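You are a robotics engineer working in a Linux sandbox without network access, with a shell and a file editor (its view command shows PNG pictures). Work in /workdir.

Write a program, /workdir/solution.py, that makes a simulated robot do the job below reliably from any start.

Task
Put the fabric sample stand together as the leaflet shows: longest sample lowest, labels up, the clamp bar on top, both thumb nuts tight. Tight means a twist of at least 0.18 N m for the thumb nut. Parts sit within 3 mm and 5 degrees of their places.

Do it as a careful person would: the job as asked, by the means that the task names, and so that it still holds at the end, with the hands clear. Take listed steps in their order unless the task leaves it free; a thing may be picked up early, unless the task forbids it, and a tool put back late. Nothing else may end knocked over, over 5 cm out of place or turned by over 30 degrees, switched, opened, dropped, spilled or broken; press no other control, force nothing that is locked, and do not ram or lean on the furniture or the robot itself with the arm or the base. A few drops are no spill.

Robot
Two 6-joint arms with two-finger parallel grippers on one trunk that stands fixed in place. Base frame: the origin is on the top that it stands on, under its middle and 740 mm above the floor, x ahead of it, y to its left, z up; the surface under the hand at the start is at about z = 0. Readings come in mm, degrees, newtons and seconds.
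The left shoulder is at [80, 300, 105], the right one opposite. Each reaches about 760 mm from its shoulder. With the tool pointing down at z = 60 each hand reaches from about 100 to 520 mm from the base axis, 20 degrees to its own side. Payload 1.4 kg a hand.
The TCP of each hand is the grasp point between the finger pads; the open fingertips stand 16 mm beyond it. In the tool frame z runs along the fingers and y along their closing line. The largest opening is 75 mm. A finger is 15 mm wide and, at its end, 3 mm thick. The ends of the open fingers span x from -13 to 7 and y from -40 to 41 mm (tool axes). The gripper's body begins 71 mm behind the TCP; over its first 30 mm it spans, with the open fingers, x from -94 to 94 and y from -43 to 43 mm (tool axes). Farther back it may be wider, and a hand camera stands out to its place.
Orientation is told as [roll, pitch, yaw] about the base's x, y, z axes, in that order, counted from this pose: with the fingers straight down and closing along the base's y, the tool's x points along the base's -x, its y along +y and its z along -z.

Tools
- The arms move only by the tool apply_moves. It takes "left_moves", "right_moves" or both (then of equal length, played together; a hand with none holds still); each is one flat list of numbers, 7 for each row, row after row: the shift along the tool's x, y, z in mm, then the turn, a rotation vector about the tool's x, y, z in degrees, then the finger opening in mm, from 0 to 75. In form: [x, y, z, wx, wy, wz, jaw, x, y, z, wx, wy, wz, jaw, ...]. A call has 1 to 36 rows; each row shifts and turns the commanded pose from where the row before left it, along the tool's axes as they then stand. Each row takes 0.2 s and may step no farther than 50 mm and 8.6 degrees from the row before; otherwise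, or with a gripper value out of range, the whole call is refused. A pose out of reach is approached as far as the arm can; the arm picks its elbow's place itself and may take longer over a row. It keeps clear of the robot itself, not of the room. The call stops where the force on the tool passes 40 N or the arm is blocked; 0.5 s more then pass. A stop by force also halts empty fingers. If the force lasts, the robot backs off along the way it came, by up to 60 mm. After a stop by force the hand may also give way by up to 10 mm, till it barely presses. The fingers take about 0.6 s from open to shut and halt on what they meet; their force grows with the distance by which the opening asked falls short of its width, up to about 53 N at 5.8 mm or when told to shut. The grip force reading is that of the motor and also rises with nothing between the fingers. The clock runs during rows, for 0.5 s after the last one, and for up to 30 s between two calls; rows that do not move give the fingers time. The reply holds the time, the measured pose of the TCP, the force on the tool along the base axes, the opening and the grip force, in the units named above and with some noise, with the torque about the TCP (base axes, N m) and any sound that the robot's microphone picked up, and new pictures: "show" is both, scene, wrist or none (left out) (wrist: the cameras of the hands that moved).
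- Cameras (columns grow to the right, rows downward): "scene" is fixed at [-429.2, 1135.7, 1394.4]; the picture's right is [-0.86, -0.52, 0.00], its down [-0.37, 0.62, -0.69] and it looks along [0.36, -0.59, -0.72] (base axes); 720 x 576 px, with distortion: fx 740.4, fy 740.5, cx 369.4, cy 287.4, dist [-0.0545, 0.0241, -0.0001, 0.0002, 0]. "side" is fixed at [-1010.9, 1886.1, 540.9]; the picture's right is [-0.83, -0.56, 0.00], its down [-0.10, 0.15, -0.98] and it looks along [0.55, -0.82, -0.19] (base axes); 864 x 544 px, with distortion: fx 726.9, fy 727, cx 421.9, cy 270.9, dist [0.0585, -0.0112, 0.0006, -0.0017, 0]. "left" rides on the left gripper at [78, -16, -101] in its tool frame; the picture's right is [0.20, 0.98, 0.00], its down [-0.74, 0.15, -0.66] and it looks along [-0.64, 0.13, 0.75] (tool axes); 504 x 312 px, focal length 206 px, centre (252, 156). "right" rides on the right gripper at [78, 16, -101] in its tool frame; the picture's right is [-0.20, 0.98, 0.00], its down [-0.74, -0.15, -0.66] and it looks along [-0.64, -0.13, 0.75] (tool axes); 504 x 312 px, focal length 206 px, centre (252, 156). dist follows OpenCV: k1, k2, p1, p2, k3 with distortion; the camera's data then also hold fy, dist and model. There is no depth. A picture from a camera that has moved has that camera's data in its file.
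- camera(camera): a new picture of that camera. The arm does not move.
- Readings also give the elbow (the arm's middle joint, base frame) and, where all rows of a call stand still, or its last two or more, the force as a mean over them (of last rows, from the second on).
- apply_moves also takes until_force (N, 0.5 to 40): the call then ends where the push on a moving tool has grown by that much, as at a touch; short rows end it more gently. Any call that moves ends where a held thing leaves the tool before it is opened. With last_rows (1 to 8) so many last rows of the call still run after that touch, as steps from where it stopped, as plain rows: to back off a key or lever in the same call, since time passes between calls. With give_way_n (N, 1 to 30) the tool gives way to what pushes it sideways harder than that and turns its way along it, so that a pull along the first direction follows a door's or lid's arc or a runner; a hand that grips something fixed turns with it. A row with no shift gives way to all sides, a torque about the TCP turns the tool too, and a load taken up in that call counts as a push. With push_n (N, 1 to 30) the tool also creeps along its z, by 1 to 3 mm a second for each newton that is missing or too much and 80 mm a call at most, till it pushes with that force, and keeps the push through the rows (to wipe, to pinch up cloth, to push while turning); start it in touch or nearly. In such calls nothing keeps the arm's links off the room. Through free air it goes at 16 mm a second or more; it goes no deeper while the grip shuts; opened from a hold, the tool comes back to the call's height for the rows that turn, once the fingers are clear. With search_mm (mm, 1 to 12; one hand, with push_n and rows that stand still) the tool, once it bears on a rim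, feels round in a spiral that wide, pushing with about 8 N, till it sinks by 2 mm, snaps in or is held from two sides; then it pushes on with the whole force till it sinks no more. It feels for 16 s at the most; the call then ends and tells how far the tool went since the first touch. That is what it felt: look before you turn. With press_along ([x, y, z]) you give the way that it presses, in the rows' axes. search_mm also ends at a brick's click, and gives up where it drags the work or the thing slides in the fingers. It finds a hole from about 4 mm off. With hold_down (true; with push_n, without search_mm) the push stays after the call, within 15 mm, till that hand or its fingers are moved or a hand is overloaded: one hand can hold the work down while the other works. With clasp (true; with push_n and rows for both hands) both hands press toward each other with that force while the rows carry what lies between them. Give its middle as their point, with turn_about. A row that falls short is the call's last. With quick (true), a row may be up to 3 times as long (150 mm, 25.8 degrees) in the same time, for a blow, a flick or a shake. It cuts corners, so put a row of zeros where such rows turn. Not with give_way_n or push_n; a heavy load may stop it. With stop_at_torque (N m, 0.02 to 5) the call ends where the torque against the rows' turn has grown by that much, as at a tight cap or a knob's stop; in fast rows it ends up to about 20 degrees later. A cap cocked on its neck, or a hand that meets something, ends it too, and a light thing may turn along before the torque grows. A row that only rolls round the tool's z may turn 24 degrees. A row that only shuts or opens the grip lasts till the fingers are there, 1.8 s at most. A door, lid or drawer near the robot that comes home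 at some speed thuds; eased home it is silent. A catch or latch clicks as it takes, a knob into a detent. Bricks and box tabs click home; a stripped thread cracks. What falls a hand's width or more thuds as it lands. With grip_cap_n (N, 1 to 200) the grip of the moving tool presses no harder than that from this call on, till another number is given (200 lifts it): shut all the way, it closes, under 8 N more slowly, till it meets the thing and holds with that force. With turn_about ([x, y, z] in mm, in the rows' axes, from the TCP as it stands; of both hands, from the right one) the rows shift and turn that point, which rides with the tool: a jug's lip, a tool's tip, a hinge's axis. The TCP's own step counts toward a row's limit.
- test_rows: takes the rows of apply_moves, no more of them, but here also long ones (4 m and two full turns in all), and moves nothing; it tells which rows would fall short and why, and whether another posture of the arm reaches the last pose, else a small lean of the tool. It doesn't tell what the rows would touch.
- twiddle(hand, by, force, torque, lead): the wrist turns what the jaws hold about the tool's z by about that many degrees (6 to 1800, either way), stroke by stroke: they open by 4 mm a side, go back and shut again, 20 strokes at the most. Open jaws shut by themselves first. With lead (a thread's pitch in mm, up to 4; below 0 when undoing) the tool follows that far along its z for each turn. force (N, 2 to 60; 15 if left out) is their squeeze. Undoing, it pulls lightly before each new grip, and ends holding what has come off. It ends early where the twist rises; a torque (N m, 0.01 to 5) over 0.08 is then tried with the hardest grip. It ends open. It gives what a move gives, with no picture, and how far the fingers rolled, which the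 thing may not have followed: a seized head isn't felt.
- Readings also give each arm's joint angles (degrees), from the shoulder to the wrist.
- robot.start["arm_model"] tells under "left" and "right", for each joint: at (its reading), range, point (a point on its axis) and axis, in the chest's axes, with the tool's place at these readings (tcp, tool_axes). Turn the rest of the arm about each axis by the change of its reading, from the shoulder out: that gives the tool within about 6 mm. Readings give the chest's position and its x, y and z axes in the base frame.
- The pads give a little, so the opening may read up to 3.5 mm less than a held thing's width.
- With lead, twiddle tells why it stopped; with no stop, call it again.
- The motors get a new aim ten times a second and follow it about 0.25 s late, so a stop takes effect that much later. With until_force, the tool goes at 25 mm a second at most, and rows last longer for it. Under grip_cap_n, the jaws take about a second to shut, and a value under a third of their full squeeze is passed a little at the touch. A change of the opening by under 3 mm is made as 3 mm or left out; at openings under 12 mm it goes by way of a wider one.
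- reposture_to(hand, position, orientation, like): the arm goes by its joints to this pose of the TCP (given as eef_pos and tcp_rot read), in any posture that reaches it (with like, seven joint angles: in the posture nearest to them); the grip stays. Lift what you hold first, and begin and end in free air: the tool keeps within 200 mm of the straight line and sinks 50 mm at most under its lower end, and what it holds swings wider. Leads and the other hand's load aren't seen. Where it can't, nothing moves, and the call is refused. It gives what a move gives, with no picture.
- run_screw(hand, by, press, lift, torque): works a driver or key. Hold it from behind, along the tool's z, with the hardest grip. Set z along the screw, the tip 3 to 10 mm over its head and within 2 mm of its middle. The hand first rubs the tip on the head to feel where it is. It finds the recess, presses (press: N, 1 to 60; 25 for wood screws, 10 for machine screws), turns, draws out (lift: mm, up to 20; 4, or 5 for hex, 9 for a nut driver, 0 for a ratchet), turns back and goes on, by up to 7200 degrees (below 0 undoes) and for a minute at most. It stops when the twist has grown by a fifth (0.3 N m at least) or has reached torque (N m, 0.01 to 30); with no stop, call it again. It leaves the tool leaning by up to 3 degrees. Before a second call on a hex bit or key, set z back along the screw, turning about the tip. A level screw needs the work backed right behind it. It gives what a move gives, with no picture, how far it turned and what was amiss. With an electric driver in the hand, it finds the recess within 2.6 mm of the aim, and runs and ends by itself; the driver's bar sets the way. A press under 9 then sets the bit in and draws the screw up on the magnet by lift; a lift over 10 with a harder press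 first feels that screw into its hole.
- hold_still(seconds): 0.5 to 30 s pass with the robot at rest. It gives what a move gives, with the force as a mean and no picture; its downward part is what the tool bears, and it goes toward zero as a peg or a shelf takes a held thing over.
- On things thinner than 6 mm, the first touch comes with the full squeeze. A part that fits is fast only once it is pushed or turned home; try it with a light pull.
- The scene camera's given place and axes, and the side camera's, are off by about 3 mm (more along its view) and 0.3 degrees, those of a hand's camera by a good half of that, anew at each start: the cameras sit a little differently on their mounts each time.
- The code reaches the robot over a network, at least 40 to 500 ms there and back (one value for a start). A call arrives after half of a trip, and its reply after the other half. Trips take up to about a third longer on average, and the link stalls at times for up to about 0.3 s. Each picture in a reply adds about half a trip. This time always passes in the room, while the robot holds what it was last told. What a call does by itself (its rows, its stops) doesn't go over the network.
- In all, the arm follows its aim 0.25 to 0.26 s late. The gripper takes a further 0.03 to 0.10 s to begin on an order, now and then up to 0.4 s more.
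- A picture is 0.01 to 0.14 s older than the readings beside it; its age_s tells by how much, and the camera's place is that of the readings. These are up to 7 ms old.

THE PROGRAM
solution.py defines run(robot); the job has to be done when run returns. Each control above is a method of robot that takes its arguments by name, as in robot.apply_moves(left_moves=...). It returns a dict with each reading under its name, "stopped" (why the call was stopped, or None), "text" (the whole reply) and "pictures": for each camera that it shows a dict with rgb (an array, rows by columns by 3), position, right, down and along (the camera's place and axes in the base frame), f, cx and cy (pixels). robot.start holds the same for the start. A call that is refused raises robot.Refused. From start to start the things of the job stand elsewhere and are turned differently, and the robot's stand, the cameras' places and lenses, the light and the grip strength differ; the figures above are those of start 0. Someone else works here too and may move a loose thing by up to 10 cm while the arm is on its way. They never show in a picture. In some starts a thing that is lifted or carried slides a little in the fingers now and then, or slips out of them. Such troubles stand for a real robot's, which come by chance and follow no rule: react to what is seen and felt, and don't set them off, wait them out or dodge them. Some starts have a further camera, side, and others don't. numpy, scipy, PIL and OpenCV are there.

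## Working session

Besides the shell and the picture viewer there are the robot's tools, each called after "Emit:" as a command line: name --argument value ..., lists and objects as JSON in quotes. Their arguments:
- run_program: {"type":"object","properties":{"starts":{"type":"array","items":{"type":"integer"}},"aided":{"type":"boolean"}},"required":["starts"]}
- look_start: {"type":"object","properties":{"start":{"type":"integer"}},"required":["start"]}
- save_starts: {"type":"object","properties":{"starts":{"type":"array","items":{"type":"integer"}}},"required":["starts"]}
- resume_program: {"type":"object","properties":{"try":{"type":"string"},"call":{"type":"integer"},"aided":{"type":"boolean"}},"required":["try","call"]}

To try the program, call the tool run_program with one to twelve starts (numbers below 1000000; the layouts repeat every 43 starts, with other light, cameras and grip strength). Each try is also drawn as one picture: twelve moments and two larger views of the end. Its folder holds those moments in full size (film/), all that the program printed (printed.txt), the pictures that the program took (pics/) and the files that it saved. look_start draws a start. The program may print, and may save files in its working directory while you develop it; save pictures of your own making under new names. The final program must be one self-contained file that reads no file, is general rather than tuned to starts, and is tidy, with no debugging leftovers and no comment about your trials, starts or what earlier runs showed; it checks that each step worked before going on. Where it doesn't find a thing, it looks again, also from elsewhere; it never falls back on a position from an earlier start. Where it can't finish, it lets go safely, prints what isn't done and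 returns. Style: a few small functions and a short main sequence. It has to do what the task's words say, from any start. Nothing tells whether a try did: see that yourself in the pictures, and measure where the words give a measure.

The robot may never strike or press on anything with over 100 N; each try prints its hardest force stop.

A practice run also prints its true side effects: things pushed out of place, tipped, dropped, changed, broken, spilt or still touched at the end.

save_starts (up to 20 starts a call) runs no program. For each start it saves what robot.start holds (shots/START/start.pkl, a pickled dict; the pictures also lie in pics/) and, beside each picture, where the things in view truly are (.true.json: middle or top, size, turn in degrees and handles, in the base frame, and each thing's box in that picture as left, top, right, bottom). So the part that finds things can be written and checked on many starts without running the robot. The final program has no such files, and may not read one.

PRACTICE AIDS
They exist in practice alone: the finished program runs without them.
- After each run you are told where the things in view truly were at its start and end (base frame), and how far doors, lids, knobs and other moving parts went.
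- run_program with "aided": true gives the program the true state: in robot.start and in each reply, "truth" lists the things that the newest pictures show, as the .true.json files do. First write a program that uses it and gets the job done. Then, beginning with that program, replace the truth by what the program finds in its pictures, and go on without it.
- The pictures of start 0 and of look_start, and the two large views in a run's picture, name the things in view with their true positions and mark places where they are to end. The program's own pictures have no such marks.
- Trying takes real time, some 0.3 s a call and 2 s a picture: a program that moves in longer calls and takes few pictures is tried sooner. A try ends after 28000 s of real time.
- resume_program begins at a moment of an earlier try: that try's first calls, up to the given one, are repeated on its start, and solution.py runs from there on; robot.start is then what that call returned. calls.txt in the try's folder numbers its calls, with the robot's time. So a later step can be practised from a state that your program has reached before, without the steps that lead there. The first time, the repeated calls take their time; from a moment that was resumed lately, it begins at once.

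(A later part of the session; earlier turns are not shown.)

```bash
cd /workdir && cat src/h_skills.py src/i_job.py
```

```text
# ---------------------------------------------------------------- skills

STROKE, TIGHT, PRESS = 45.0, 0.35, 5.0


def fingertips(tool):
    """The level frame between the fingertips, with y along their closing line."""
    return pose(apply(tool, [FINGERTIP * UP])[0], rot((0, 0, heading(tool[:3, 1]) - 90)))


def borne_out(view, part, frame, slack):
    """Whether the view has a part in the hand at frame: its holes, or a nut's rims, within slack."""
    if part.kind == "nut":
        return (np.abs(match_edges(view, part, frame, [], 3)[2]) < slack + 0.5).sum() > 8
    misses = [min(norm(np.diff(pair, axis=0)), norm(np.diff(view.project(pair)[0], axis=0)))
              for pair in match_holes(view, part, frame, [])]
    share = support(view, part, frame, [])[1]
    return np.mean(misses) < slack and share > 0.45 if misses else share > 0.8


def held_frame(view, part, expected, spread):
    """Where the view has the part that should be in the hand about there, or None."""
    tips = fingertips(view.tool)
    for scale, radii in ((1, (4, 3, 2, 2)), (3, (16, 12, 8, 5, 3, 2, 2))):
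        frame = fit_frame(view, part, expected, tips, scale * spread, radii)
        if borne_out(view, part, frame, 1.5):
            return frame
    return None


def see(arm):
    """Look from the hand, check what it holds, and return the parts that show on the table."""
    view, part = arm.look(), arm.part
    if part:
        frame = view.tool @ arm.hold
        if not borne_out(view, part, frame, 0.7):
            frame = held_frame(view, part, frame, SLIP_ERROR)
        if frame is None:
            raise Trouble(f"the {part.name} doesn't show in the hand as it should")
        arm.hold = inv(view.tool) @ frame
        rim, normals = part.outline()
        view.cover(apply(frame, np.r_[rim + normals, rim + normals + UP * part.size[2]]))
    return observe(arm.world, view)


def approach(arm, part, grasp):
    """Bring the hand over its place on the part, by sight, and return that place."""
    world = arm.world
    for height in (90, 32):
        expected = world.frame(part) @ grasp
        arm.travel(arm.above(expected, height))
        seen = part in see(arm)
        if part.where != "table" or norm(twist_between(expected, world.frame(part) @ grasp)) > 15:
            raise Trouble(f"the {part.name} has been moved")
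        if seen and part.kind == "sample" and plain_holes(arm.view, part, world.frame(part), world.blockers(part)):
            part.axis, part.fallen = -UP, True
            raise Trouble(f"the {part.name} lies label down")
    if not seen:
        part.where, part.fallen = "lost", part.fallen or len(part.tried) > 1
        raise Trouble(f"the {part.name} isn't where it was")
    return poise(arm, world.frame(part) @ grasp, part.size[2] + 7)


def poise(arm, target, height):
    """Bring the hand to rest right over the target, and return that."""
    for _ in range(3):
        arm.hover(raised(target, height))
        if norm(twist_between(target, arm.tool)[:2]) < 2.5:
            break
    return target


def take(arm, part, grasp):
    """Grip the part with the fingertips on the table, and lift it."""
    arm.jaw = part.opening
    part.tried += (arm.world.frame(part) @ grasp,)
    target = approach(arm, part, grasp)
    arm.line(raised(target, 2 if part.kind == "nut" else -3), spacing=5)
    if arm.tool[2, 3] > target[2, 3] + part.size[2] * 0.4 + 3.3:
        raise Trouble(f"the fingers didn't get down beside the {part.name}")
    arm.grip(0)
    view = arm.look()
    tips, lying = fingertips(view.tool), arm.world.frame(part)
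    aside = tips[:3, 1] * (tips[:3, 1] @ (target - view.tool)[:3, 3])
    frame = held_frame(view, part, pose(-aside) @ lying, GRIP_ERROR)
    if frame is None or not arm.grips(part):
        raise Trouble(f"the fingers didn't close on the {part.name} as they should")
    arm.part, arm.hold, part.where, part.tried = part, inv(view.tool) @ frame, "hand", ()
    arm.rise(max(40, POSTS[0, 2] + 20 - frame[2, 3]) if frame[2, 3] > 14 else 40)
    part.fallen = False


def let_go(arm, frame, where, spread):
    part, arm.part = arm.part, None
    arm.world.place(part, frame, where, spread)
    arm.grip(part.opening + 2)


def lay(arm, spot):
    """Put the part in the hand down on the table."""
    arm.travel(arm.above(spot @ inv(arm.hold), 40))
    with suppress(Trouble):
        see(arm)
    taken = clearance(placed(spot, part_balls(arm.part)), obstacles(arm.world)) < 3
    if taken or np.isinf(strain(arm.solve(spot @ inv(arm.hold)))):
        raise Trouble(f"the {arm.part.name} can't be laid down there")
    arm.line(raised(spot, 12) @ inv(arm.hold))
    arm.line(raised(spot, -6) @ inv(arm.hold), spacing=5)
    let_go(arm, arm.load, "table", 4.0)
    arm.rise(40)


def drag(arm, part, grasp, spot):
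    """Press the shut fingers on the part and draw it toward the spot."""
    arm.jaw = 0.0
    part.tried += (arm.world.frame(part) @ grasp,)
    start = approach(arm, part, grasp)
    shift = twist_between(arm.world.frame(part), spot) * [1, 1, 0, 0, 0, 0]
    arm.move([arm.pressing(start, PRESS)], step=5, rest=2)
    arm.move([arm.pressing(nudged(start, shift * share), PRESS) for share in np.linspace(0, 1, 9)], step=10)
    arm.world.place(part, arm.tool @ inv(grasp), spread=25.0)
    arm.rise(40)


def turn(arm, part, grasp, release):
    """Grip a part that lies badly, and let it go with the tool at release, so that it tips onto a better face."""
    arm.jaw, target = part.opening, arm.world.frame(part) @ grasp
    part.tried += (target,)
    arm.travel(arm.above(target @ pose(-30 * UP), 25))
    poise(arm, target @ pose(-30 * UP), 0)
    arm.line(target, spacing=5)
    arm.grip(0)
    if not arm.grips(part):
        raise Trouble(f"the fingers didn't close on the {part.name} as they should")
    arm.part, arm.hold, part.where, part.tried, part.axis = part, inv(grasp), "hand", (), UP
    arm.rise(40)
    arm.travel(arm.above(release, 40))
    arm.line(raised(release, 12))
    arm.line(raised(release, -4), spacing=5)
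    let_go(arm, planar(*part.middle(arm.load)[:2], heading(arm.load[:3, 0])), "table", 10.0)
    arm.rise(40)


def line_up(arm, seat):
    """Measure the stand and the part in the hand from beside the posts; return the part's frame on their tops."""
    world = arm.world
    on_top, choice = raised(seat, POSTS[0, 2] - seat[2, 3]), np.arange(6) // 2 / 4
    for _ in range(4):
        foot = world.frame(world.foot)
        stations = np.array([foot @ pose((-back, aside, 16)) @ on_top @ inv(arm.hold)
                             for back, aside in product((0, 25, 50), (-105, 105))])
        cost = rate(arm.side, stations, 0, obstacles(world, arm.side), rise=0)
        best = np.argmin(choice + cost + 1.5 * over_stand(world, arm.load, stations @ arm.hold))
        arm.travel(arm.solve(stations[best]))
        if not any(part is world.foot or part.where == "stand" for part in see(arm)):
            choice[best % 2::2] += 1
            choice[best] += 5
        elif norm(twist_between(foot, world.frame(world.foot))) < 10:
            return world.frame(world.foot) @ on_top
    world.foot.where = "lost"
    raise Trouble("the foot isn't where it was")


def offset(arm, top):
    """How far the holes of the part in the hand are from the tops of the posts."""
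    anchor = np.zeros((1, 3)) if arm.part.kind == "nut" else arm.part.holes * [1, 1, 0]
    return (apply(arm.load, anchor) - apply(top, anchor)).mean(0)


def tap(arm, top, aim):
    """Let the part down on the posts at this offset; return where it met them and how low it got."""
    for _ in range(4):
        arm.hover(pose((*aim, 10)) @ top @ inv(arm.hold))
        over = offset(arm, top)
        if norm(over[:2] - aim) < 1.3 and abs(twist_between(top, arm.load)[5]) < 0.7:
            break
    arm.dip(over[2] + 11)
    return np.r_[over[:2], offset(arm, top)[2]]


def thread(arm, top, doubt, taps):
    """Tap the part where its holes most likely lie over the posts till it sinks; return its frame at their tops."""
    steps = np.arange(-7, 7.1, 0.25)
    grid = np.stack(np.meshgrid(steps, steps), -1)
    chance = np.exp(-0.5 * (grid**2).sum(-1) / doubt**2)
    rim = tap(arm, top, 6 * arm.tool[:2, 1])[2]
    for _ in range(taps):
        best = np.unravel_index(cv2.GaussianBlur(chance, (0, 0), 2).argmax(), chance.shape)
        *spot, height = tap(arm, top, grid[best])
        if height < rim - 3.5:
            return pose((*offset(arm, top)[:2], rim)) @ top
        chance *= 1 - 0.85 * np.exp(-(norm(grid - spot, axis=-1) / 0.9)**4)
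        rim += (height - rim) / 4
    return None


def lower(arm, top, depth):
    """Let the part down the posts, with a wiggle that takes it past the steps below their threads."""
    hole, phase = top @ pose(arm.part.holes[0] * [1, 1, 0]), np.linspace(0, 2 * np.pi, 33)[1:, None]
    grasp = inv(hole) @ top @ inv(arm.hold)
    wiggle, descent = np.sin(phase * [2, 3, 0, 0, 0, 4]) * [2.2, 2.2, 0, 0, 0, 3], (8 + 1.6 * phase) * np.eye(6)[2]
    for vigour in np.linspace(1, 1.5, 6):
        arm.move(arm.solve(np.array([nudged(hole, twist) for twist in vigour * (wiggle - descent)]) @ grasp))
        arm.line(raised(hole, -23 * vigour) @ grasp, spacing=6)
        if offset(arm, top)[2] < -16:
            arm.line(raised(hole, -depth - 3) @ grasp, spacing=6)
            if offset(arm, top)[2] < 9 - depth:
                return
            break
        arm.line(raised(hole, -9) @ grasp)
    raise Trouble(f"the {arm.part.name} sticks on the posts")


def mount(arm, seat):
    """Thread the part in the hand onto the posts and let it down to its seat."""
    world, part, depth = arm.world, arm.part, POSTS[0, 2] - seat[2, 3]
    for doubt, taps in ((1.3, 10), (2.2, 20), (3.5, 30)):
        top = line_up(arm, seat)
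        arm.line(raised(top, 20) @ inv(arm.hold))
        top = thread(arm, top, doubt, taps)
        if top is not None:
            break
        arm.rise(25)
    else:
        raise Trouble(f"the {part.name} didn't go onto the posts")
    if part.kind != "nut":
        lower(arm, top, depth)
    let_go(arm, world.frame(world.foot) @ seat, "stand", 1.0)
    arm.line(raised(arm.tool, depth + 15))


def stroke_path(arm, centre):
    """Joints that turn the hand clockwise about a nut, with the lean that is easiest."""
    ahead, options = heading(centre[:2] - BASES[arm.side]), []
    for lean in (12, 16, 20, 24, 28, 32):
        tools = [planar(*centre[:2], ahead + angle, centre[2]) @ tool_pose((lean / 12, 0, 0), 0, lean) @ TIP
                 for angle in np.linspace(STROKE, -STROKE, 13)]
        options.append(arm.solve(np.array(tools)))
    return min(options, key=lambda joints: strain(joints).max() + norm(joints[0, 4]) / 40)


def tighten(arm, nut):
    """Turn the nut down stroke by stroke till it resists; its twist is read four times in each stroke."""
    arm.jaw = 44.0
    arm.travel(lifted(arm.side, stroke_path(arm, arm.world.frame(nut)[:3, 3])[0], 35))
    see(arm)
    for stroke in range(45):
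        centre = arm.world.frame(nut)[:3, 3] + 5 * UP
        path = stroke_path(arm, centre)
        arm.move(path[::-1] if stroke else path[:1])
        arm.grip(0)
        if not arm.grips(nut):
            nut.fallen = True
            arm.world.place(nut, pose(centre), "lost")
            raise Trouble(f"the {nut.name} isn't on its post")
        for quarter in np.split(stroke_path(arm, centre - 3 * UP)[1:], 4):
            arm.move(quarter, rest=0)
            nut.tight = arm.sensed("moment")[2] > TIGHT
            if nut.tight:
                arm.grip(44)
                return arm.rise(30)
        arm.grip(44)
        arm.world.state[nut.slot][2] -= min(0.25, arm.world.height(nut) - POSTS[0, 2] + 12)
    raise Trouble(f"the {nut.name} doesn't get tight")


def recover(arm):
    """Get the hand into free air, and lay down what it still holds."""
    world, part = arm.world, arm.part
    if part and arm.sensed("width") < 0.6 * part.width:
        part.fallen = True
        world.place(part, arm.load, "lost")
        arm.part = part = None
    if part is None and arm.jaw == 0:
        arm.grip(min(arm.sensed("width") + 18, 75))
    arm.rise(np.clip(CRUISE - arm.tool[2, 3], 5, 40 if part is None else 100))
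    arm.sync()
    if part:
        spots = free_spots(world, part)
        cost = rate(arm.side, spots @ inv(arm.hold), part.opening, obstacles(world, arm.side))
        lay(arm, spots[np.argmin(cost + norm(spots[:, :2, 3] - arm.load[:2, 3], axis=1) / 300)])
# ---------------------------------------------------------------- the job

NEAR_LOOKOUTS = [(25, 200, 15), (0, 190, 10), (55, 230, 12)]
FAR_LOOKOUTS = [(90, 190, 10), (-25, 200, 15), (-60, 190, 10), (-5, 300, 15), (35, 320, 20), (75, 300, 15),
                (-40, 320, 20), (0, 400, 28)]
BASE_LOOKOUTS = [(swing, 190, 12, -100) for swing in (15, -30, -60, -90)] + [(-60, 190, 12, 100)]


class Job:
    """The two arms at work on one stand."""

    def __init__(self, robot):
        self.robot, self.world = robot, World(robot.start)
        self.arms = {side: Arm(robot, self.world, side) for side in BASES}
        self.arm = None

    def use(self, side):
        if self.arm is not self.arms[side]:
            self.arm = self.arms[side]
            self.arm.sync()
        return self.arm

    def park(self, side):
        if norm(self.arms[side].joints - self.world.parked[side]) > 8:
            self.use(side).travel(self.world.parked[side])

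    def call(self, side):
        """The arm on this side, with the other one out of its way."""
        self.park(OTHER[side])
        return self.use(side)

    def overview(self):
        view = self.world.view("scene", self.robot.camera(camera="scene")["pictures"]["scene"])
        observe(self.world, view)
        return view

    def look_from(self, side, joints):
        arm = self.call(side)
        arm.jaw = 75.0
        arm.travel(joints)
        view = arm.look()
        observe(self.world, view)
        return view

    def survey(self):
        """Find the foot, and by it the walls and the leaflet, without reaching out."""
        world, views = self.world, [self.overview()]
        for side in BASES:
            self.park(side)
        views.append(self.overview())
        for entry in NEAR_LOOKOUTS:
            for side in BASES:
                views += [self.look_from(side, lookout(side, *entry)), self.overview()]
            if world.foot.where == "table":
                world.bench = world.frame(world.foot)
                world.leaflet = find_leaflet(world, views)
                if world.leaflet is not None:
                    break
        else:
            raise Trouble("the foot or the leaflet is nowhere to be seen")
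        for part, view in product(world.on("table"), views):
            if crosses_box(view.camera[:3, 3], world.frame(part)[None, :3, 3], *board(world.leaflet)):
                part.where = "lost"
        world.parked = {side: parking(world, side) for side in BASES}
        self.overview()

    def search(self, parts):
        """Look from one place after another, near where they were last seen first, till these parts are found."""
        world = self.world
        entries = NEAR_LOOKOUTS + FAR_LOOKOUTS + BASE_LOOKOUTS
        places = [(side, lookout(side, *entry)) for entry in entries for side in BASES]
        places = [(side, joints) for side, joints in places
                  if clearance(arm_balls(side, joints, hand_balls(75)), obstacles(world, side)) > 15]
        while places and (lost := [part for part in parts if part.where == "lost"]):
            misses = [norm(forward(*place)[:2, 3] - world.frame(lost[0])[:2, 3]) for place in places]
            self.attempt(self.look_from, *places.pop(np.argmin(misses)))
            self.overview()

    def attempt(self, step, *arguments):
        """Try a step; if it goes wrong, get the hand free and empty. Return what the step returns, or None."""
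        try:
            return step(*arguments)
        except (Trouble, self.robot.Refused) as trouble:
            print(trouble)
        for _ in range(3):
            with suppress(Trouble, self.robot.Refused):
                return recover(self.arm)
        raise Trouble(f"the {self.arm.side} arm can't get free")

    def look_round(self, part):
        """Views of the part from three sides."""
        views = []
        for _ in range(3):
            side, tool = vantage(self.world, part, views, self.arm.side)
            part.tried += (tool,)
            views.append(self.look_from(side, self.arms[side].solve(tool)))
        return views

    def inspect(self, nut):
        """Learn how a nut lies."""
        found = attitude(self.look_round(nut), nut.middle(self.world.frame(nut)))
        if found is None:
            nut.where = "lost"
            raise Trouble(f"the {nut.name} isn't where it was")
        middle, nut.axis = found
        nut.fallen = middle[2] > 11
        self.world.place(nut, pose(middle - UP * nut.size[2] / 2), spread=3.0)

    def examine(self, part):
        """Learn how a flat part lies that has fallen; the edges alone don't tell that well where it leans steeply."""
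        world = self.world
        frame = leaning(world, [self.overview(), *self.look_round(part)], part)
        if part.fallen and frame is not None:
            if part.where == "lost" or min(frame[2, 2], world.frame(part)[2, 2]) < STEEP:
                world.place(part, frame, spread=8.0)

    def advance(self, part, again):
        """Mount the part, or bring it to where it can be mounted from."""
        if again and part.kind == "nut":
            self.inspect(part)
        plan = plan_for(self.world, part)
        if plan is None:
            part.where = "lost"
            raise Trouble(f"neither arm can get at the {part.name}")
        arm = self.call(plan.side)
        if plan.action in ("drag", "turn"):
            return (drag if plan.action == "drag" else turn)(arm, part, plan.grasp, plan.target)
        take(arm, part, plan.grasp)
        (mount if plan.action == "mount" else lay)(arm, plan.target)

    def fasten(self, nut):
        centre = self.world.frame(nut)[:3, 3]
        side = min(BASES, key=lambda side: strain(stroke_path(self.arms[side], centre)).max() + (side != self.arm.side))
        tighten(self.call(side), nut)

    def assemble(self, part):
        """Go on till the part is on the stand, and a nut tight."""
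        foot = self.world.foot
        for attempt in range(16):
            if part.fallen and part.kind != "nut":
                self.attempt(self.examine, part)
            self.search([foot, part])
            if "lost" not in (foot.where, part.where) and not part.done:
                self.attempt(*((self.fasten, part) if part.where == "stand" else (self.advance, part, attempt > 0)))
            if part.done:
                return
        raise Trouble(f"the {part.name} can't be fitted")


def lookout(side, swing, reach, lean, roll=0):
    """Joints that hold the hand's camera over the table; swing and roll count toward the other arm."""
    yaw, roll = (swing, roll) if side == "right" else (-swing, -roll)
    return inverse(side, tool_pose([*BASES[side], 190] + reach * unit(yaw), yaw, lean)) + roll * ROLL


def run(robot):
    job = Job(robot)
    parts = job.world.parts[1:]
    try:
        job.survey()
        job.search(parts)
        for part in parts:
            job.assemble(part)
        print("The stand is put together and both thumb nuts are tight.")
    except (Trouble, robot.Refused) as trouble:
        print(f"Not finished: {trouble}. Still to be fitted:", ", ".join(part.name for part in parts if not part.done))
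    with suppress(Trouble):
        job.attempt(job.park, job.arm.side)
```

```bash
cd /workdir && cat src/e_plan.py
```

```text
# ---------------------------------------------------------------- room to move

ROOM, CRUISE = 30.0, 140.0
BASE_SIZE = (92, 230, 64)
LEAFLET_TILT, LEAFLET_SIZE = 29.0, (420.0, 303.0)
FINGER_BALLS = np.array([[-10, 1.5, 14, 2], [5, 1.5, 14, 2], [-10, 4, 2, 5], [2, 4, 2, 5], [-14, 8, -18, 9],
                         [0, 8, -18, 9], [-22, 14, -45, 15], [-2, 14, -45, 15], [-48, 16, -55, 17],
                         [-78, 18, -64, 15]], float)
BODY_BALLS = np.array([[x, y, -86, 15] for x in (-78, -45, -12) for y in (-48, -16, 16, 48)]
                      + [[78, y, -101, 20] for y in (-16, 16)]
                      + [[35, 0, -105, 15], [-44, 0, -130, 38], [-44, 0, -175, 42]], float)
TABLE_SIZE, WALL_BEHIND, WALL_RIGHT = (860.0, 1200.0), 415.0, 595.0
WHOLE_HAND = np.array([[0, 0, -25, 52], [-44, 0, -100, 70], [65, 0, -101, 36], [-44, 0, -175, 45]], float)
POLE_BALLS = np.array([[0, 0, 0, 64], [0, 0, 35, 60], [0, 0, 85, 42], [-160, 0, 600, 40], [-165, 0, 680, 45]]
                      + [[-0.37 * rise, 0, 110 + rise, 30] for rise in range(0, 460, 40)]
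                      + [[-100, y, 660, 55] for y in (-45, 0, 45)], float)


def placed(frames, balls):
    """Balls (x, y, z, radius) carried by frames."""
    middles = apply(frames, balls[:, :3])
    return np.concatenate([middles, np.broadcast_to(balls[:, 3:], middles.shape[:-1] + (1,))], -1)


def part_balls(part):
    rim = part.outline(step=14)[0]
    points = np.r_[rim * (1 - part.size[2] / np.array(part.size)), rim[:len(rim) // 2] * [1, 0, 0]]
    return np.c_[points + UP * part.size[2] / 2, np.full(len(points), part.size[2] / 2)]


def hand_balls(jaw):
    finger = FINGER_BALLS + [0, jaw / 2, 0, 0]
    return np.r_[finger, finger * [1, -1, 1, 1], BODY_BALLS]


def link_balls(side, joints):
    """Balls over the elbow, the forearm and the wrist's motor."""
    points = arm_points(side, joints)
    shares = np.array([[0, 1, 0, 0], [0, 0.7, 0.3, 0], [0, 0.35, 0.65, 0], [0, 0, 1, 0]])
    forearm = points[..., 2, :] - points[..., 1, :]
    motor = points[..., 3, :] + 60 * forearm / norm(forearm, axis=-1, keepdims=True)
    middles = np.concatenate([shares @ points, motor[..., None, :]], -2)
    radii = np.broadcast_to([[65.0], [65], [50], [42], [45]], middles.shape[:-1] + (1,))
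    return np.concatenate([middles, radii], -1)


def arm_balls(side, joints, carried):
    return np.concatenate([placed(forward(side, joints), carried), link_balls(side, joints)], -2)


def whole_arm(side, joints):
    shoulder, elbow = arm_points(side, joints)[:2]
    return np.r_[np.linspace([*shoulder, 56], [*elbow, 38], 7), arm_balls(side, joints, WHOLE_HAND)]


def box(size, frame):
    """An obstacle: the frame of its middle, its half sizes, and a radius that rounds it."""
    return frame @ pose(UP * size[2] / 2), np.array(size) / 2, 0.0


def table(sunk=0.0):
    return box((4000, 4000, 200), pose((0, 0, -200 - sunk)))


def balls_as_obstacles(balls):
    return [(pose(ball[:3]), np.zeros(3), ball[3]) for ball in balls]


def board(leaflet):
    """The size and frame of the leaflet's board, from the frame of its lower edge."""
    return (4, *LEAFLET_SIZE), leaflet @ pose(turn=rot((0, LEAFLET_TILT, 0)))


def trunk():
    return balls_as_obstacles(POLE_BALLS + [0, 0, 0, 9]) + [box(BASE_SIZE, pose((*base, 0))) for base in BASES.values()]


def limbs(side, postures):
    """What an arm can meet of itself and of the other arm."""
    own_shoulder = [[*BASES[side], 100, 80], [*BASES[side], 170, 45]]
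    return balls_as_obstacles(np.r_[own_shoulder, whole_arm(OTHER[side], postures[OTHER[side]])])


def fixtures(world):
    """The robot's trunk and, once they are known, the walls, the posts and the leaflet."""
    things = trunk()
    if world.bench is not None:
        things += [box((200, 4000, 2000), world.bench @ pose((WALL_BEHIND + 100, 0, -100))),
                   box((4000, 200, 2000), world.bench @ pose((0, -WALL_RIGHT - 100, -100)))]
        things += [box((7, 7, z), world.frame(world.foot) @ pose((x, y, 0))) for x, y, z in POSTS]
    if world.leaflet is not None:
        things += [box(*board(world.leaflet)), box((190, LEAFLET_SIZE[0], 4), world.leaflet @ pose((93, 0, 0)))]
    return things


def obstacles(world, side=None, but=(), postures=None):
    """What the arm on this side has to keep clear of, with the other arm parked or as postures has it."""
    things = fixtures(world) + (limbs(side, postures or world.parked) if side else [])
    return things + [box(part.size, world.frame(part)) for part in world.on("table", "stand") if part not in but]


def clearance(balls, things):
    """The least gap between each set of balls and the obstacles, up to ROOM."""
    middles, gap = balls[..., :3].reshape(-1, 3), np.full(balls[..., 0].size, np.inf)
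    for frame, half, radius in things:
        reach = np.abs(frame[:3, :3]) @ half + radius + balls[..., 3].max() + ROOM
        near = np.flatnonzero(np.abs(middles[:, 0] - frame[0, 3]) < reach[0])
        near = near[(np.abs(middles[near, 1:] - frame[1:3, 3]) < reach[1:]).all(1)]
        beyond = np.abs((middles[near] - frame[:3, 3]) @ frame[:3, :3]) - half
        gap[near] = np.minimum(gap[near], norm(np.maximum(beyond, 0), axis=1) + np.minimum(beyond.max(1), 0) - radius)
    return np.minimum((gap.reshape(balls.shape[:-1]) - balls[..., 3]).min(-1), ROOM)


def parking(world, side):
    """Joints that hold an idle arm folded and swung as far outward as the walls allow."""
    options = FOLDED + np.sign(BASES[side][1]) * np.outer(range(50, -1, -10), SWING)
    return options[clearance(placed(forward(side, options), WHOLE_HAND), fixtures(world)).argmax()]


def strain(joints):
    """A cost that grows toward the ends of the joints' ranges and with a straight elbow."""
    margin = np.minimum(joints - JOINT_LOW, JOINT_HIGH - joints)
    cost = (np.maximum(0, 1 - margin / [15, 15, 40, 10, 15, 15])**2).sum(-1) + (joints[..., 5] / 200)**2
    return np.where(margin.min(-1) < 0, np.inf, cost)


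def rate(side, tools, jaw=None, things=(), rise=20.0):
    """The cost of coming down to these tool poses; endless where one is out of reach or blocked."""
    joints = inverse(side, tools)
    cost = strain(joints) + strain(inverse(side, raised(tools, rise))) / 2
    within = np.isfinite(cost)
    if things and within.any():
        gap = clearance(arm_balls(side, joints[within], hand_balls(jaw)), things)
        cost[within] += np.where(gap < 1, np.inf, 3 * np.maximum(0, 1 - gap / 12)**2)
    return cost


def crowding(world, side, tools, jaw):
    """A cost for poses near the robot's own body, which it keeps clear of by the readings of its motors."""
    joints = inverse(side, inv(world.stand(side)) @ tools)
    balls = arm_balls(side, joints - world.joint_error(side, joints, 0), hand_balls(jaw))
    gap = clearance(balls, trunk() + limbs(side, world.parked))
    return np.where(gap < -3, np.inf, 2 * np.maximum(0, 1 - gap / 15)**2)


def lifted(side, joints, height):
    """Joints with the tool that much higher: straight up as far as is easy, the rest by the shoulder."""
    tool = forward(side, joints)
    rises = np.linspace(0, height, 9)
    straight = inverse(side, np.array([raised(tool, rise) for rise in rises]))
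    best = np.argmin(strain(straight) - rises / 60)
    lever = norm(tool[:2, 3] - BASES[side]) - SHOULDER_OUT
    return (straight[best] if best else joints) - SHOULDER * np.degrees((height - rises[best]) / lever)


def detours(side, leave, arrive):
    """Lists of joint values to pass between these two: none, or ones with the hand drawn in and held high."""
    yield []
    for reach, (height, lean) in product((200, 290, 380), ((160, 12), (230, 30))):
        hub = inverse(side, tool_pose((*(BASES[side] + [reach, 0]), height), 0, lean))
        first, second = (np.r_[end[0], hub[1:5], end[5]] for end in (leave, arrive))
        yield from ([(first + second) / 2], [first, second], [first, first * (1 - ROLL), second * (1 - ROLL), second])


def route(world, side, start, goal, carried):
    """Joint values that lead from start to goal with the most room, or None; only its two ends may be tight."""
    things = obstacles(world, side, postures=world.postures) + [table()]
    levers = LEVERS + ROLL * np.radians(norm(carried[:, :2], axis=1).max())
    leaves, arrives = ([lifted(side, end, max(0, CRUISE - forward(side, end)[2, 3])), end] for end in (start, goal))
    for leave, arrive in product(leaves, arrives):
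        paths, costs = [[goal]] + [[leave, *between, arrive, goal] for between in detours(side, leave, arrive)], []
        for path in paths:
            joints = np.concatenate([np.linspace(here, there, int(norm((there - here) * levers) / 20) + 2)
                                     for here, there in zip([start, *path], path)])
            gap = clearance(arm_balls(side, joints, carried), things)
            gained = np.minimum(np.maximum.accumulate(gap), np.maximum.accumulate(gap[::-1])[::-1])
            if (gap >= gained - 1).all() and (gap < ROOM).sum() < 8:
                return path
            blocked, squeeze = (gap < np.minimum(3, np.minimum(gained, 1.5 * gained) - 2)).any(), 1 - gap / ROOM
            costs.append(np.inf if blocked else (1 + 20 * squeeze**2 + 200 * squeeze**5).sum())
        if np.isfinite(min(costs)):
            return paths[np.argmin(costs)]
    return None


# ---------------------------------------------------------------- grasps and plans

LEANS = (-16, -8, 0, 8, 15, 20, 24, 28, 33, 38)
STEEP = 0.8


@dataclass
class Plan:
    """Which arm takes a part how, and whether it mounts it, lays it down, drags it or turns it over."""
    cost: float
    action: str
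    side: str
    grasp: np.ndarray
    target: np.ndarray


def grasps(part):
    """Tool poses in the part's frame, with their costs for carrying it and for mounting it."""
    if part.kind == "nut":
        yaws, leans = np.array(list(product(range(0, 360, 15), LEANS))).T
        tools = [tool_pose(unit(yaw) * lean / 20, yaw, lean) for yaw, lean in zip(yaws, leans)]
        return np.array(tools) @ TIP, 0 * leans, ((leans - 12) / 25)**2
    reach = part.size[0] / 2 - 12
    alongs = np.linspace(-reach, reach, int(reach / 6) + 1)
    yaws, alongs, leans = np.array(list(product((0, 180), alongs, LEANS))).T
    tools = [tool_pose((along, 0, 0), yaw, lean) for yaw, along, lean in zip(yaws, alongs, leans)]
    past_hole = alongs * np.cos(np.radians(yaws)) - part.holes[0, 0]
    mounting = (past_hole / 45)**2 + ((leans - 18) / 20)**2
    return np.array(tools) @ TIP, (alongs / 70)**2 + (leans / 60)**2, mounting


def seats(world, part):
    """The frames that are right for the part on the stand, in the foot's frame."""
    mounted = world.on("stand")
    if part.kind == "nut":
        post = POSTS[-1 - sum(other.kind == "nut" for other in mounted)]
        return np.array([planar(*post[:2], yaw, post[2] - NUT_LEAD_IN) for yaw in range(0, 360, 15)])
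    height = world.foot.size[2] + 0.6 + sum(other.size[2] for other in mounted)
    along = POSTS[1, 0] - part.holes[1, 0]
    return np.array([planar(along, 0, yaw, height) for yaw in ((0, 180) if part.kind == "bar" else (0,))])


def mounting_costs(world, part, side, tools):
    """For each grasp the cost of mounting the part with it, and the seat that suits it best."""
    frames = seats(world, part)
    things = obstacles(world, side, but=[part, world.foot] + world.on("stand"))
    seated = world.frame(world.foot) @ frames[:, None] @ tools
    over_posts = raised(seated, POSTS[0, 2] + 15 - frames[0, 2, 3])
    cost = 2 * rate(side, over_posts, rise=8)
    if part.kind != "nut":
        cost += rate(side, seated, part.opening, things, rise=0) / 2
    return cost.min(0), frames[cost.argmin(0)]


def free_spots(world, part):
    """Frames on the table where the part would lie clear of everything."""
    yaws = range(0, 360, 20) if part.kind != "nut" else (0,)
    spots = np.array([planar(*spot) for spot in product(range(140, 520, 25), range(-475, 500, 25), yaws)])
    corners = apply(spots, np.array(list(product((-0.5, 0.5), (-0.5, 0.5), (0,)))) * part.size)
    on_table = (np.abs(apply(inv(world.bench), corners)[..., :2]) < np.array(TABLE_SIZE) / 2 - 50).all((1, 2))
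    spots, things = spots[on_table & (corners[..., 0].min(-1) > 60)], obstacles(world, but=[part])
    if world.foot.where == "lost":
        things.append(box(np.add(world.foot.size, [150, 150, 0]), world.frame(world.foot)))
    spots = spots[clearance(placed(spots, np.array([[0, 0, 4, part.size[1] / 2]])), things) > 10]
    return spots[clearance(placed(spots, part_balls(part)), things) > 14]


def over_stand(world, start, goals):
    """Whether the straight ways from start to the goals lead over the stand."""
    start, goals = (frames[..., :3, 3] * [1, 1, 0] + UP for frames in (start, goals))
    return crosses_box(start, goals, world.foot.size, world.frame(world.foot), 10)


def transfers(world, part, tools, pick, mount):
    """Plans that lay the part on a free spot from which it can be mounted."""
    spots, things = free_spots(world, part), {side: obstacles(world, side, but=[part]) for side in BASES}

    def cheapest(costs, check_room):
        best = {side: np.argsort(costs[side])[:14] for side in BASES}
        totals = np.hstack([costs[side][best[side]] + rate(side, spots[:, None] @ tools[best[side]], part.opening,
                                                           things[side] if check_room else ()) for side in BASES])
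        choices = [(side, tools[index]) for side in BASES for index in best[side]]
        return totals.min(1), [choices[k] for k in totals.argmin(1)]

    if len(spots):
        spots = spots[np.argsort(cheapest(pick, False)[0] + np.minimum(cheapest(mount, False)[0], 20))[:250]]
        (laying, choices), taking = cheapest(pick, True), cheapest(mount, True)[0]
        costs = 2.5 + laying + np.minimum(taking, 20) + over_stand(world, world.frame(part), spots)
        for spot, cost, choice in zip(spots, costs, choices):
            yield Plan(cost, "lay", *choice, spot)


def pressings(world, part, side, spot, things):
    """Tool poses that press the shut fingers on a spot of the part's face, with their costs; a flat hand slides."""
    leans, rolls = np.array(list(product((15, 25, 35, 42, 54), (0, -90, 90, -105, 105)))).T
    hands = np.array([tool_pose((0, 0, 0), 0, lean) @ planar(-5 * (roll == 0), 0, roll) @ TIP
                      for lean, roll in zip(leans, rolls)])
    point = apply(world.frame(part), [spot + UP * part.size[2]])[0]
    tools = pose(point, rot(UP * heading(point[:2] - BASES[side]))) @ hands
    cost = rate(side, tools, 0, things, rise=0) + crowding(world, side, tools, 0) + reluctance(part, tools)
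    return tools, cost + leans / 100 + 8 * (leans > 45)


def drags(world, part):
    """Plans that draw a flat part toward an arm."""
    frame, balls, rim = world.frame(part), part_balls(part), part.outline(step=30)[0]
    for side, (inset, risk), edge in product(BASES, ((14, 0), (7, 1)), rim):
        things, spot = obstacles(world, side, but=[part]), edge * (1 - np.array([2, 2, 0]) * inset / part.size)
        tools, cost = pressings(world, part, side, spot, things + [table()])
        outward = apply(frame, [spot])[0, :2] - BASES[side]
        least_gap = min(8, clearance(placed(frame, balls), things) - 1)
        for veer in (0, -20, 20) if np.isfinite(cost.min()) else ():
            for way in np.arange(30, norm(outward) - 380, 30):
                shift = pose(-way * unit(heading(outward) + veer))
                if clearance(placed(shift @ frame, balls), things) < least_gap:
                    break
                total = cost + rate(side, shift @ tools, 0, things + [table()]) + risk + abs(veer) / 40
                yield Plan(9 + total.min() + (norm(outward) - way - 380) / 40, "drag", side,
                           inv(frame) @ tools[total.argmin()], shift @ frame)


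def freeings(world, part):
    """Plans that draw a flat part away from what leaves no room for a finger beside it."""
    frame, shifts = world.frame(part), np.array([pose(45 * unit(angle)) for angle in range(0, 360, 15)])
    balls, things = part_balls(part), obstacles(world, but=[part])
    gaps = clearance(placed(shifts @ frame, balls)[:, :, None], things)
    best = np.argmax(gaps.min(1) + gaps.mean(1))
    if clearance(placed(frame, balls), things) < min(24, gaps[best].min() - 3):
        for side, along, across in product(BASES, (0, -20, 20, -40, 40), (0, -12, 12)):
            things = obstacles(world, side, but=[part]) + [table()]
            tools, cost = pressings(world, part, side, np.array([along, across, 0]), things)
            cost += rate(side, shifts[best] @ tools, 0, things) + abs(along) / 30 + abs(across) / 30
            yield Plan(8 + cost.min(), "drag", side, inv(frame) @ tools[cost.argmin()], shifts[best] @ frame)


def turnings(world, nut):
    """Plans that grip a nut in any way that the room allows and set it down as nearly upright as the wrist can."""
    yaws, leans, cants = np.array(list(product(range(0, 360, 15), range(-42, 43, 14), (0, -12, 12, -24, 24)))).T
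    hands = np.array([tool_pose((0, 0, 0), yaw, lean) @ pose(turn=rot((cant, 0, 0))) @ raised(TIP, 3)
                      for yaw, lean, cant in zip(yaws, leans, cants)])
    frame, level, jaw = world.frame(nut), hands[cants == 0], nut.opening
    picks = pose(nut.middle(frame)) @ hands
    lays = raised(free_spots(world, nut)[::7, None], 14) @ level
    ahead, across, along = (nut.axis @ picks[:, :3, :3]).T
    upright = (np.outer(ahead, level[:, 2, 0]) + np.outer(along, level[:, 2, 2])) / np.hypot(ahead, along)[:, None]
    landing = np.interp(upright, np.cos(np.radians([115, 108, 90, 70, 55, 48, 20])), [99, 14, 10, 12, 99, 3, 0])
    for side in BASES:
        things = obstacles(world, side, [nut])
        pick = rate(side, picks, jaw, things + [table(5)]) + crowding(world, side, picks, jaw)
        pick += reluctance(nut, picks) + (across / 0.3)**4 + (cants / 30)**2
        lay = rate(side, lays, jaw, things + [table(5)]) + norm(lays[..., :2, 3] - [300, 0], axis=-1) / 200
        total = pick[:, None] + lay.min(0) + landing
        first, second = np.unravel_index(total.argmin(), total.shape)
        yield Plan(9 + total.min(), "turn", side, inv(frame) @ picks[first], lays[lay[:, second].argmin(), second])


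def by_faces(part, upper):
    """Grasps on the upper edge of a flat part, their costs, and its frame as it leans over a spot."""
    reach, edge = part.size[0] / 2 - 20, np.array([0, upper * part.size[1] / 2, 0])
    options = np.array(list(product(np.linspace(-reach, reach, 11), (12, 22), (0, 14), (0, 180), range(-28, 43, 14))))
    tools = [pose((along, edge[1] - upper * depth, part.size[2] / 2), rot((upper * (cant - 90), 0, 0)))
             @ tool_pose((0, 0, 0), yaw, lean) @ TIP for along, depth, cant, yaw, lean in options]
    costs = ((options - [0, 22, 0, 0, 0])**2) @ np.array([60, 12, 14, np.inf, 50])**-2
    return np.array(tools), costs, pose(-edge, rot((upper * 52, 0, 0))) @ pose(edge)


def by_end(part, end):
    """Grasps on one end of a flat part, their costs, and its frame as it stands past upright on the other end."""
    half, options = end * part.size[0] / 2, np.array(list(product((12, 24), (0, 180), (15, 24, 33, 42))))
    tools = [tool_pose((half - end * inset, 0, 0), 90 + 90 * end, lean) @ planar(0, 0, roll) @ TIP
             for inset, roll, lean in options]
    tipped = pose((0.8 * half, 0, 0), rot((0, -end * 115, 0))) @ pose((half, 0, -part.size[2]))
    return np.array(tools), options[:, 0] / 20, tipped


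def rightings(world, part):
    """Plans that let a flat part which leans steeply or lies label down tip over onto a free spot, label up."""
    frame, spots = world.frame(part), free_spots(world, part)
    steep = frame[2, 2] < STEEP
    ways = [by_faces(part, np.sign(frame[2, 1]))] if steep else [by_end(part, -1), by_end(part, 1)]
    part.width, part.leeway = (part.size[2], 26.0) if steep else (part.size[1], 18.0)
    for side, (tools, cost, tipped) in product(BASES, ways) if len(spots) else ():
        things, picks = obstacles(world, side, [part]) + [table(12)], frame @ tools
        cost = cost + rate(side, picks, part.opening, things) + crowding(world, side, picks, part.opening)
        cost += reluctance(part, picks)
        for index in np.argsort(cost)[:16]:
            releases = spots @ tipped @ tools[index]
            total = rate(side, releases, part.opening, things) + norm(spots[:, :2, 3] - [300, 0], axis=1) / 200
            yield Plan(cost[index] + total.min(), "turn", side, tools[index], releases[total.argmin()])


def reluctance(part, tools):
    """A cost for tool poses like those that have been tried on the part in vain."""
    return sum(2 * np.exp(-(norm(tools[:, :3, 3] - tried[:3, 3], axis=1) / 25)**2
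                          - (norm(tools[:, :3, :3] - tried[:3, :3], axis=(1, 2)) / 0.6)**2) for tried in part.tried)


def vantage(world, part, views, last_side):
    """An arm and a tool pose from which its camera has a free sight of the part, unlike that of the views."""
    middle, options = part.middle(world.frame(part)), []
    over, back = (middle, 0) if part.kind == "nut" else (np.r_[middle[:2], 110], 100)
    yaws, leans, heights = np.array(list(product(range(0, 360, 15), (0, 15, 30, 40), (65, 110)))).T
    tools = np.array([tool_pose(over + UP * height - back * unit(yaw), yaw, lean)
                      for yaw, lean, height in zip(yaws, leans, heights)])
    for side in BASES:
        eyes = (tools @ world.mounts[side])[:, :3, 3]
        cost = rate(side, tools, 75, obstacles(world, side), 0) + reluctance(part, tools) + 3 * (side != last_side)
        cost += 8 * np.any([crosses_box(middle, eyes, *blocker) for blocker in world.blockers(part)], axis=0)
        for view in views:
            cost += 8 * np.exp(-(wrap(heading(eyes - middle) - heading(view.camera[:3, 3] - middle)) / 50)**2)
        cost += ((leans - 25) / 20)**2 + heights / 25
        options.append((cost.min(), side, tools[cost.argmin()]))
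    cost, side, tool = min(options, key=lambda option: option[0])
    if np.isinf(cost):
        raise Trouble(f"neither arm can get near the {part.name}")
    return side, tool


def picking_costs(world, part, tools):
    """For each arm the costs of these grasps; the fingers open less widely where only that leaves them room."""
    picks = world.frame(part) @ tools
    for leeway in (18.0, 9.0, 18.0):
        part.width, part.leeway, costs = part.size[1], leeway, {}
        for side in BASES:
            things = obstacles(world, side, [part]) + [table(12)]
            costs[side] = rate(side, raised(picks, 3 * part.fallen), part.opening, things) + 99 * (part.axis[2] < 0.9)
            costs[side] += reluctance(part, picks) + crowding(world, side, picks, part.size[1] + 18)
        if min(cost.min() for cost in costs.values()) < 99:
            break
    return costs


def fittings(world, part):
    """Plans that mount the part or, where that is hard, bring it nearer to that."""
    tools, carrying, mounting = grasps(part)
    pick, plans, mount = picking_costs(world, part, tools), [], {}
    for side in BASES:
        cost, seat = mounting_costs(world, part, side, tools)
        pick[side], mount[side] = pick[side] + carrying, carrying + cost + mounting
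        total = pick[side] + cost + mounting
        plans.append(Plan(total.min(), "mount", side, tools[total.argmin()], seat[total.argmin()]))
    if min(plan.cost for plan in plans) > 3.5:
        plans += transfers(world, part, tools, pick, mount)
    if min(plan.cost for plan in plans) > 9:
        if part.kind == "nut":
            plans += turnings(world, part)
        elif world.height(part) < 24:
            plans += [*freeings(world, part), *drags(world, part)]
    return plans


def plan_for(world, part):
    """The best plan for the part as it lies, or None."""
    askew = part.kind != "nut" and min(part.axis[2], world.frame(part)[2, 2]) < STEEP
    best = min((rightings if askew else fittings)(world, part), key=lambda plan: plan.cost, default=None)
    return best if best and best.cost < 99 else None
```

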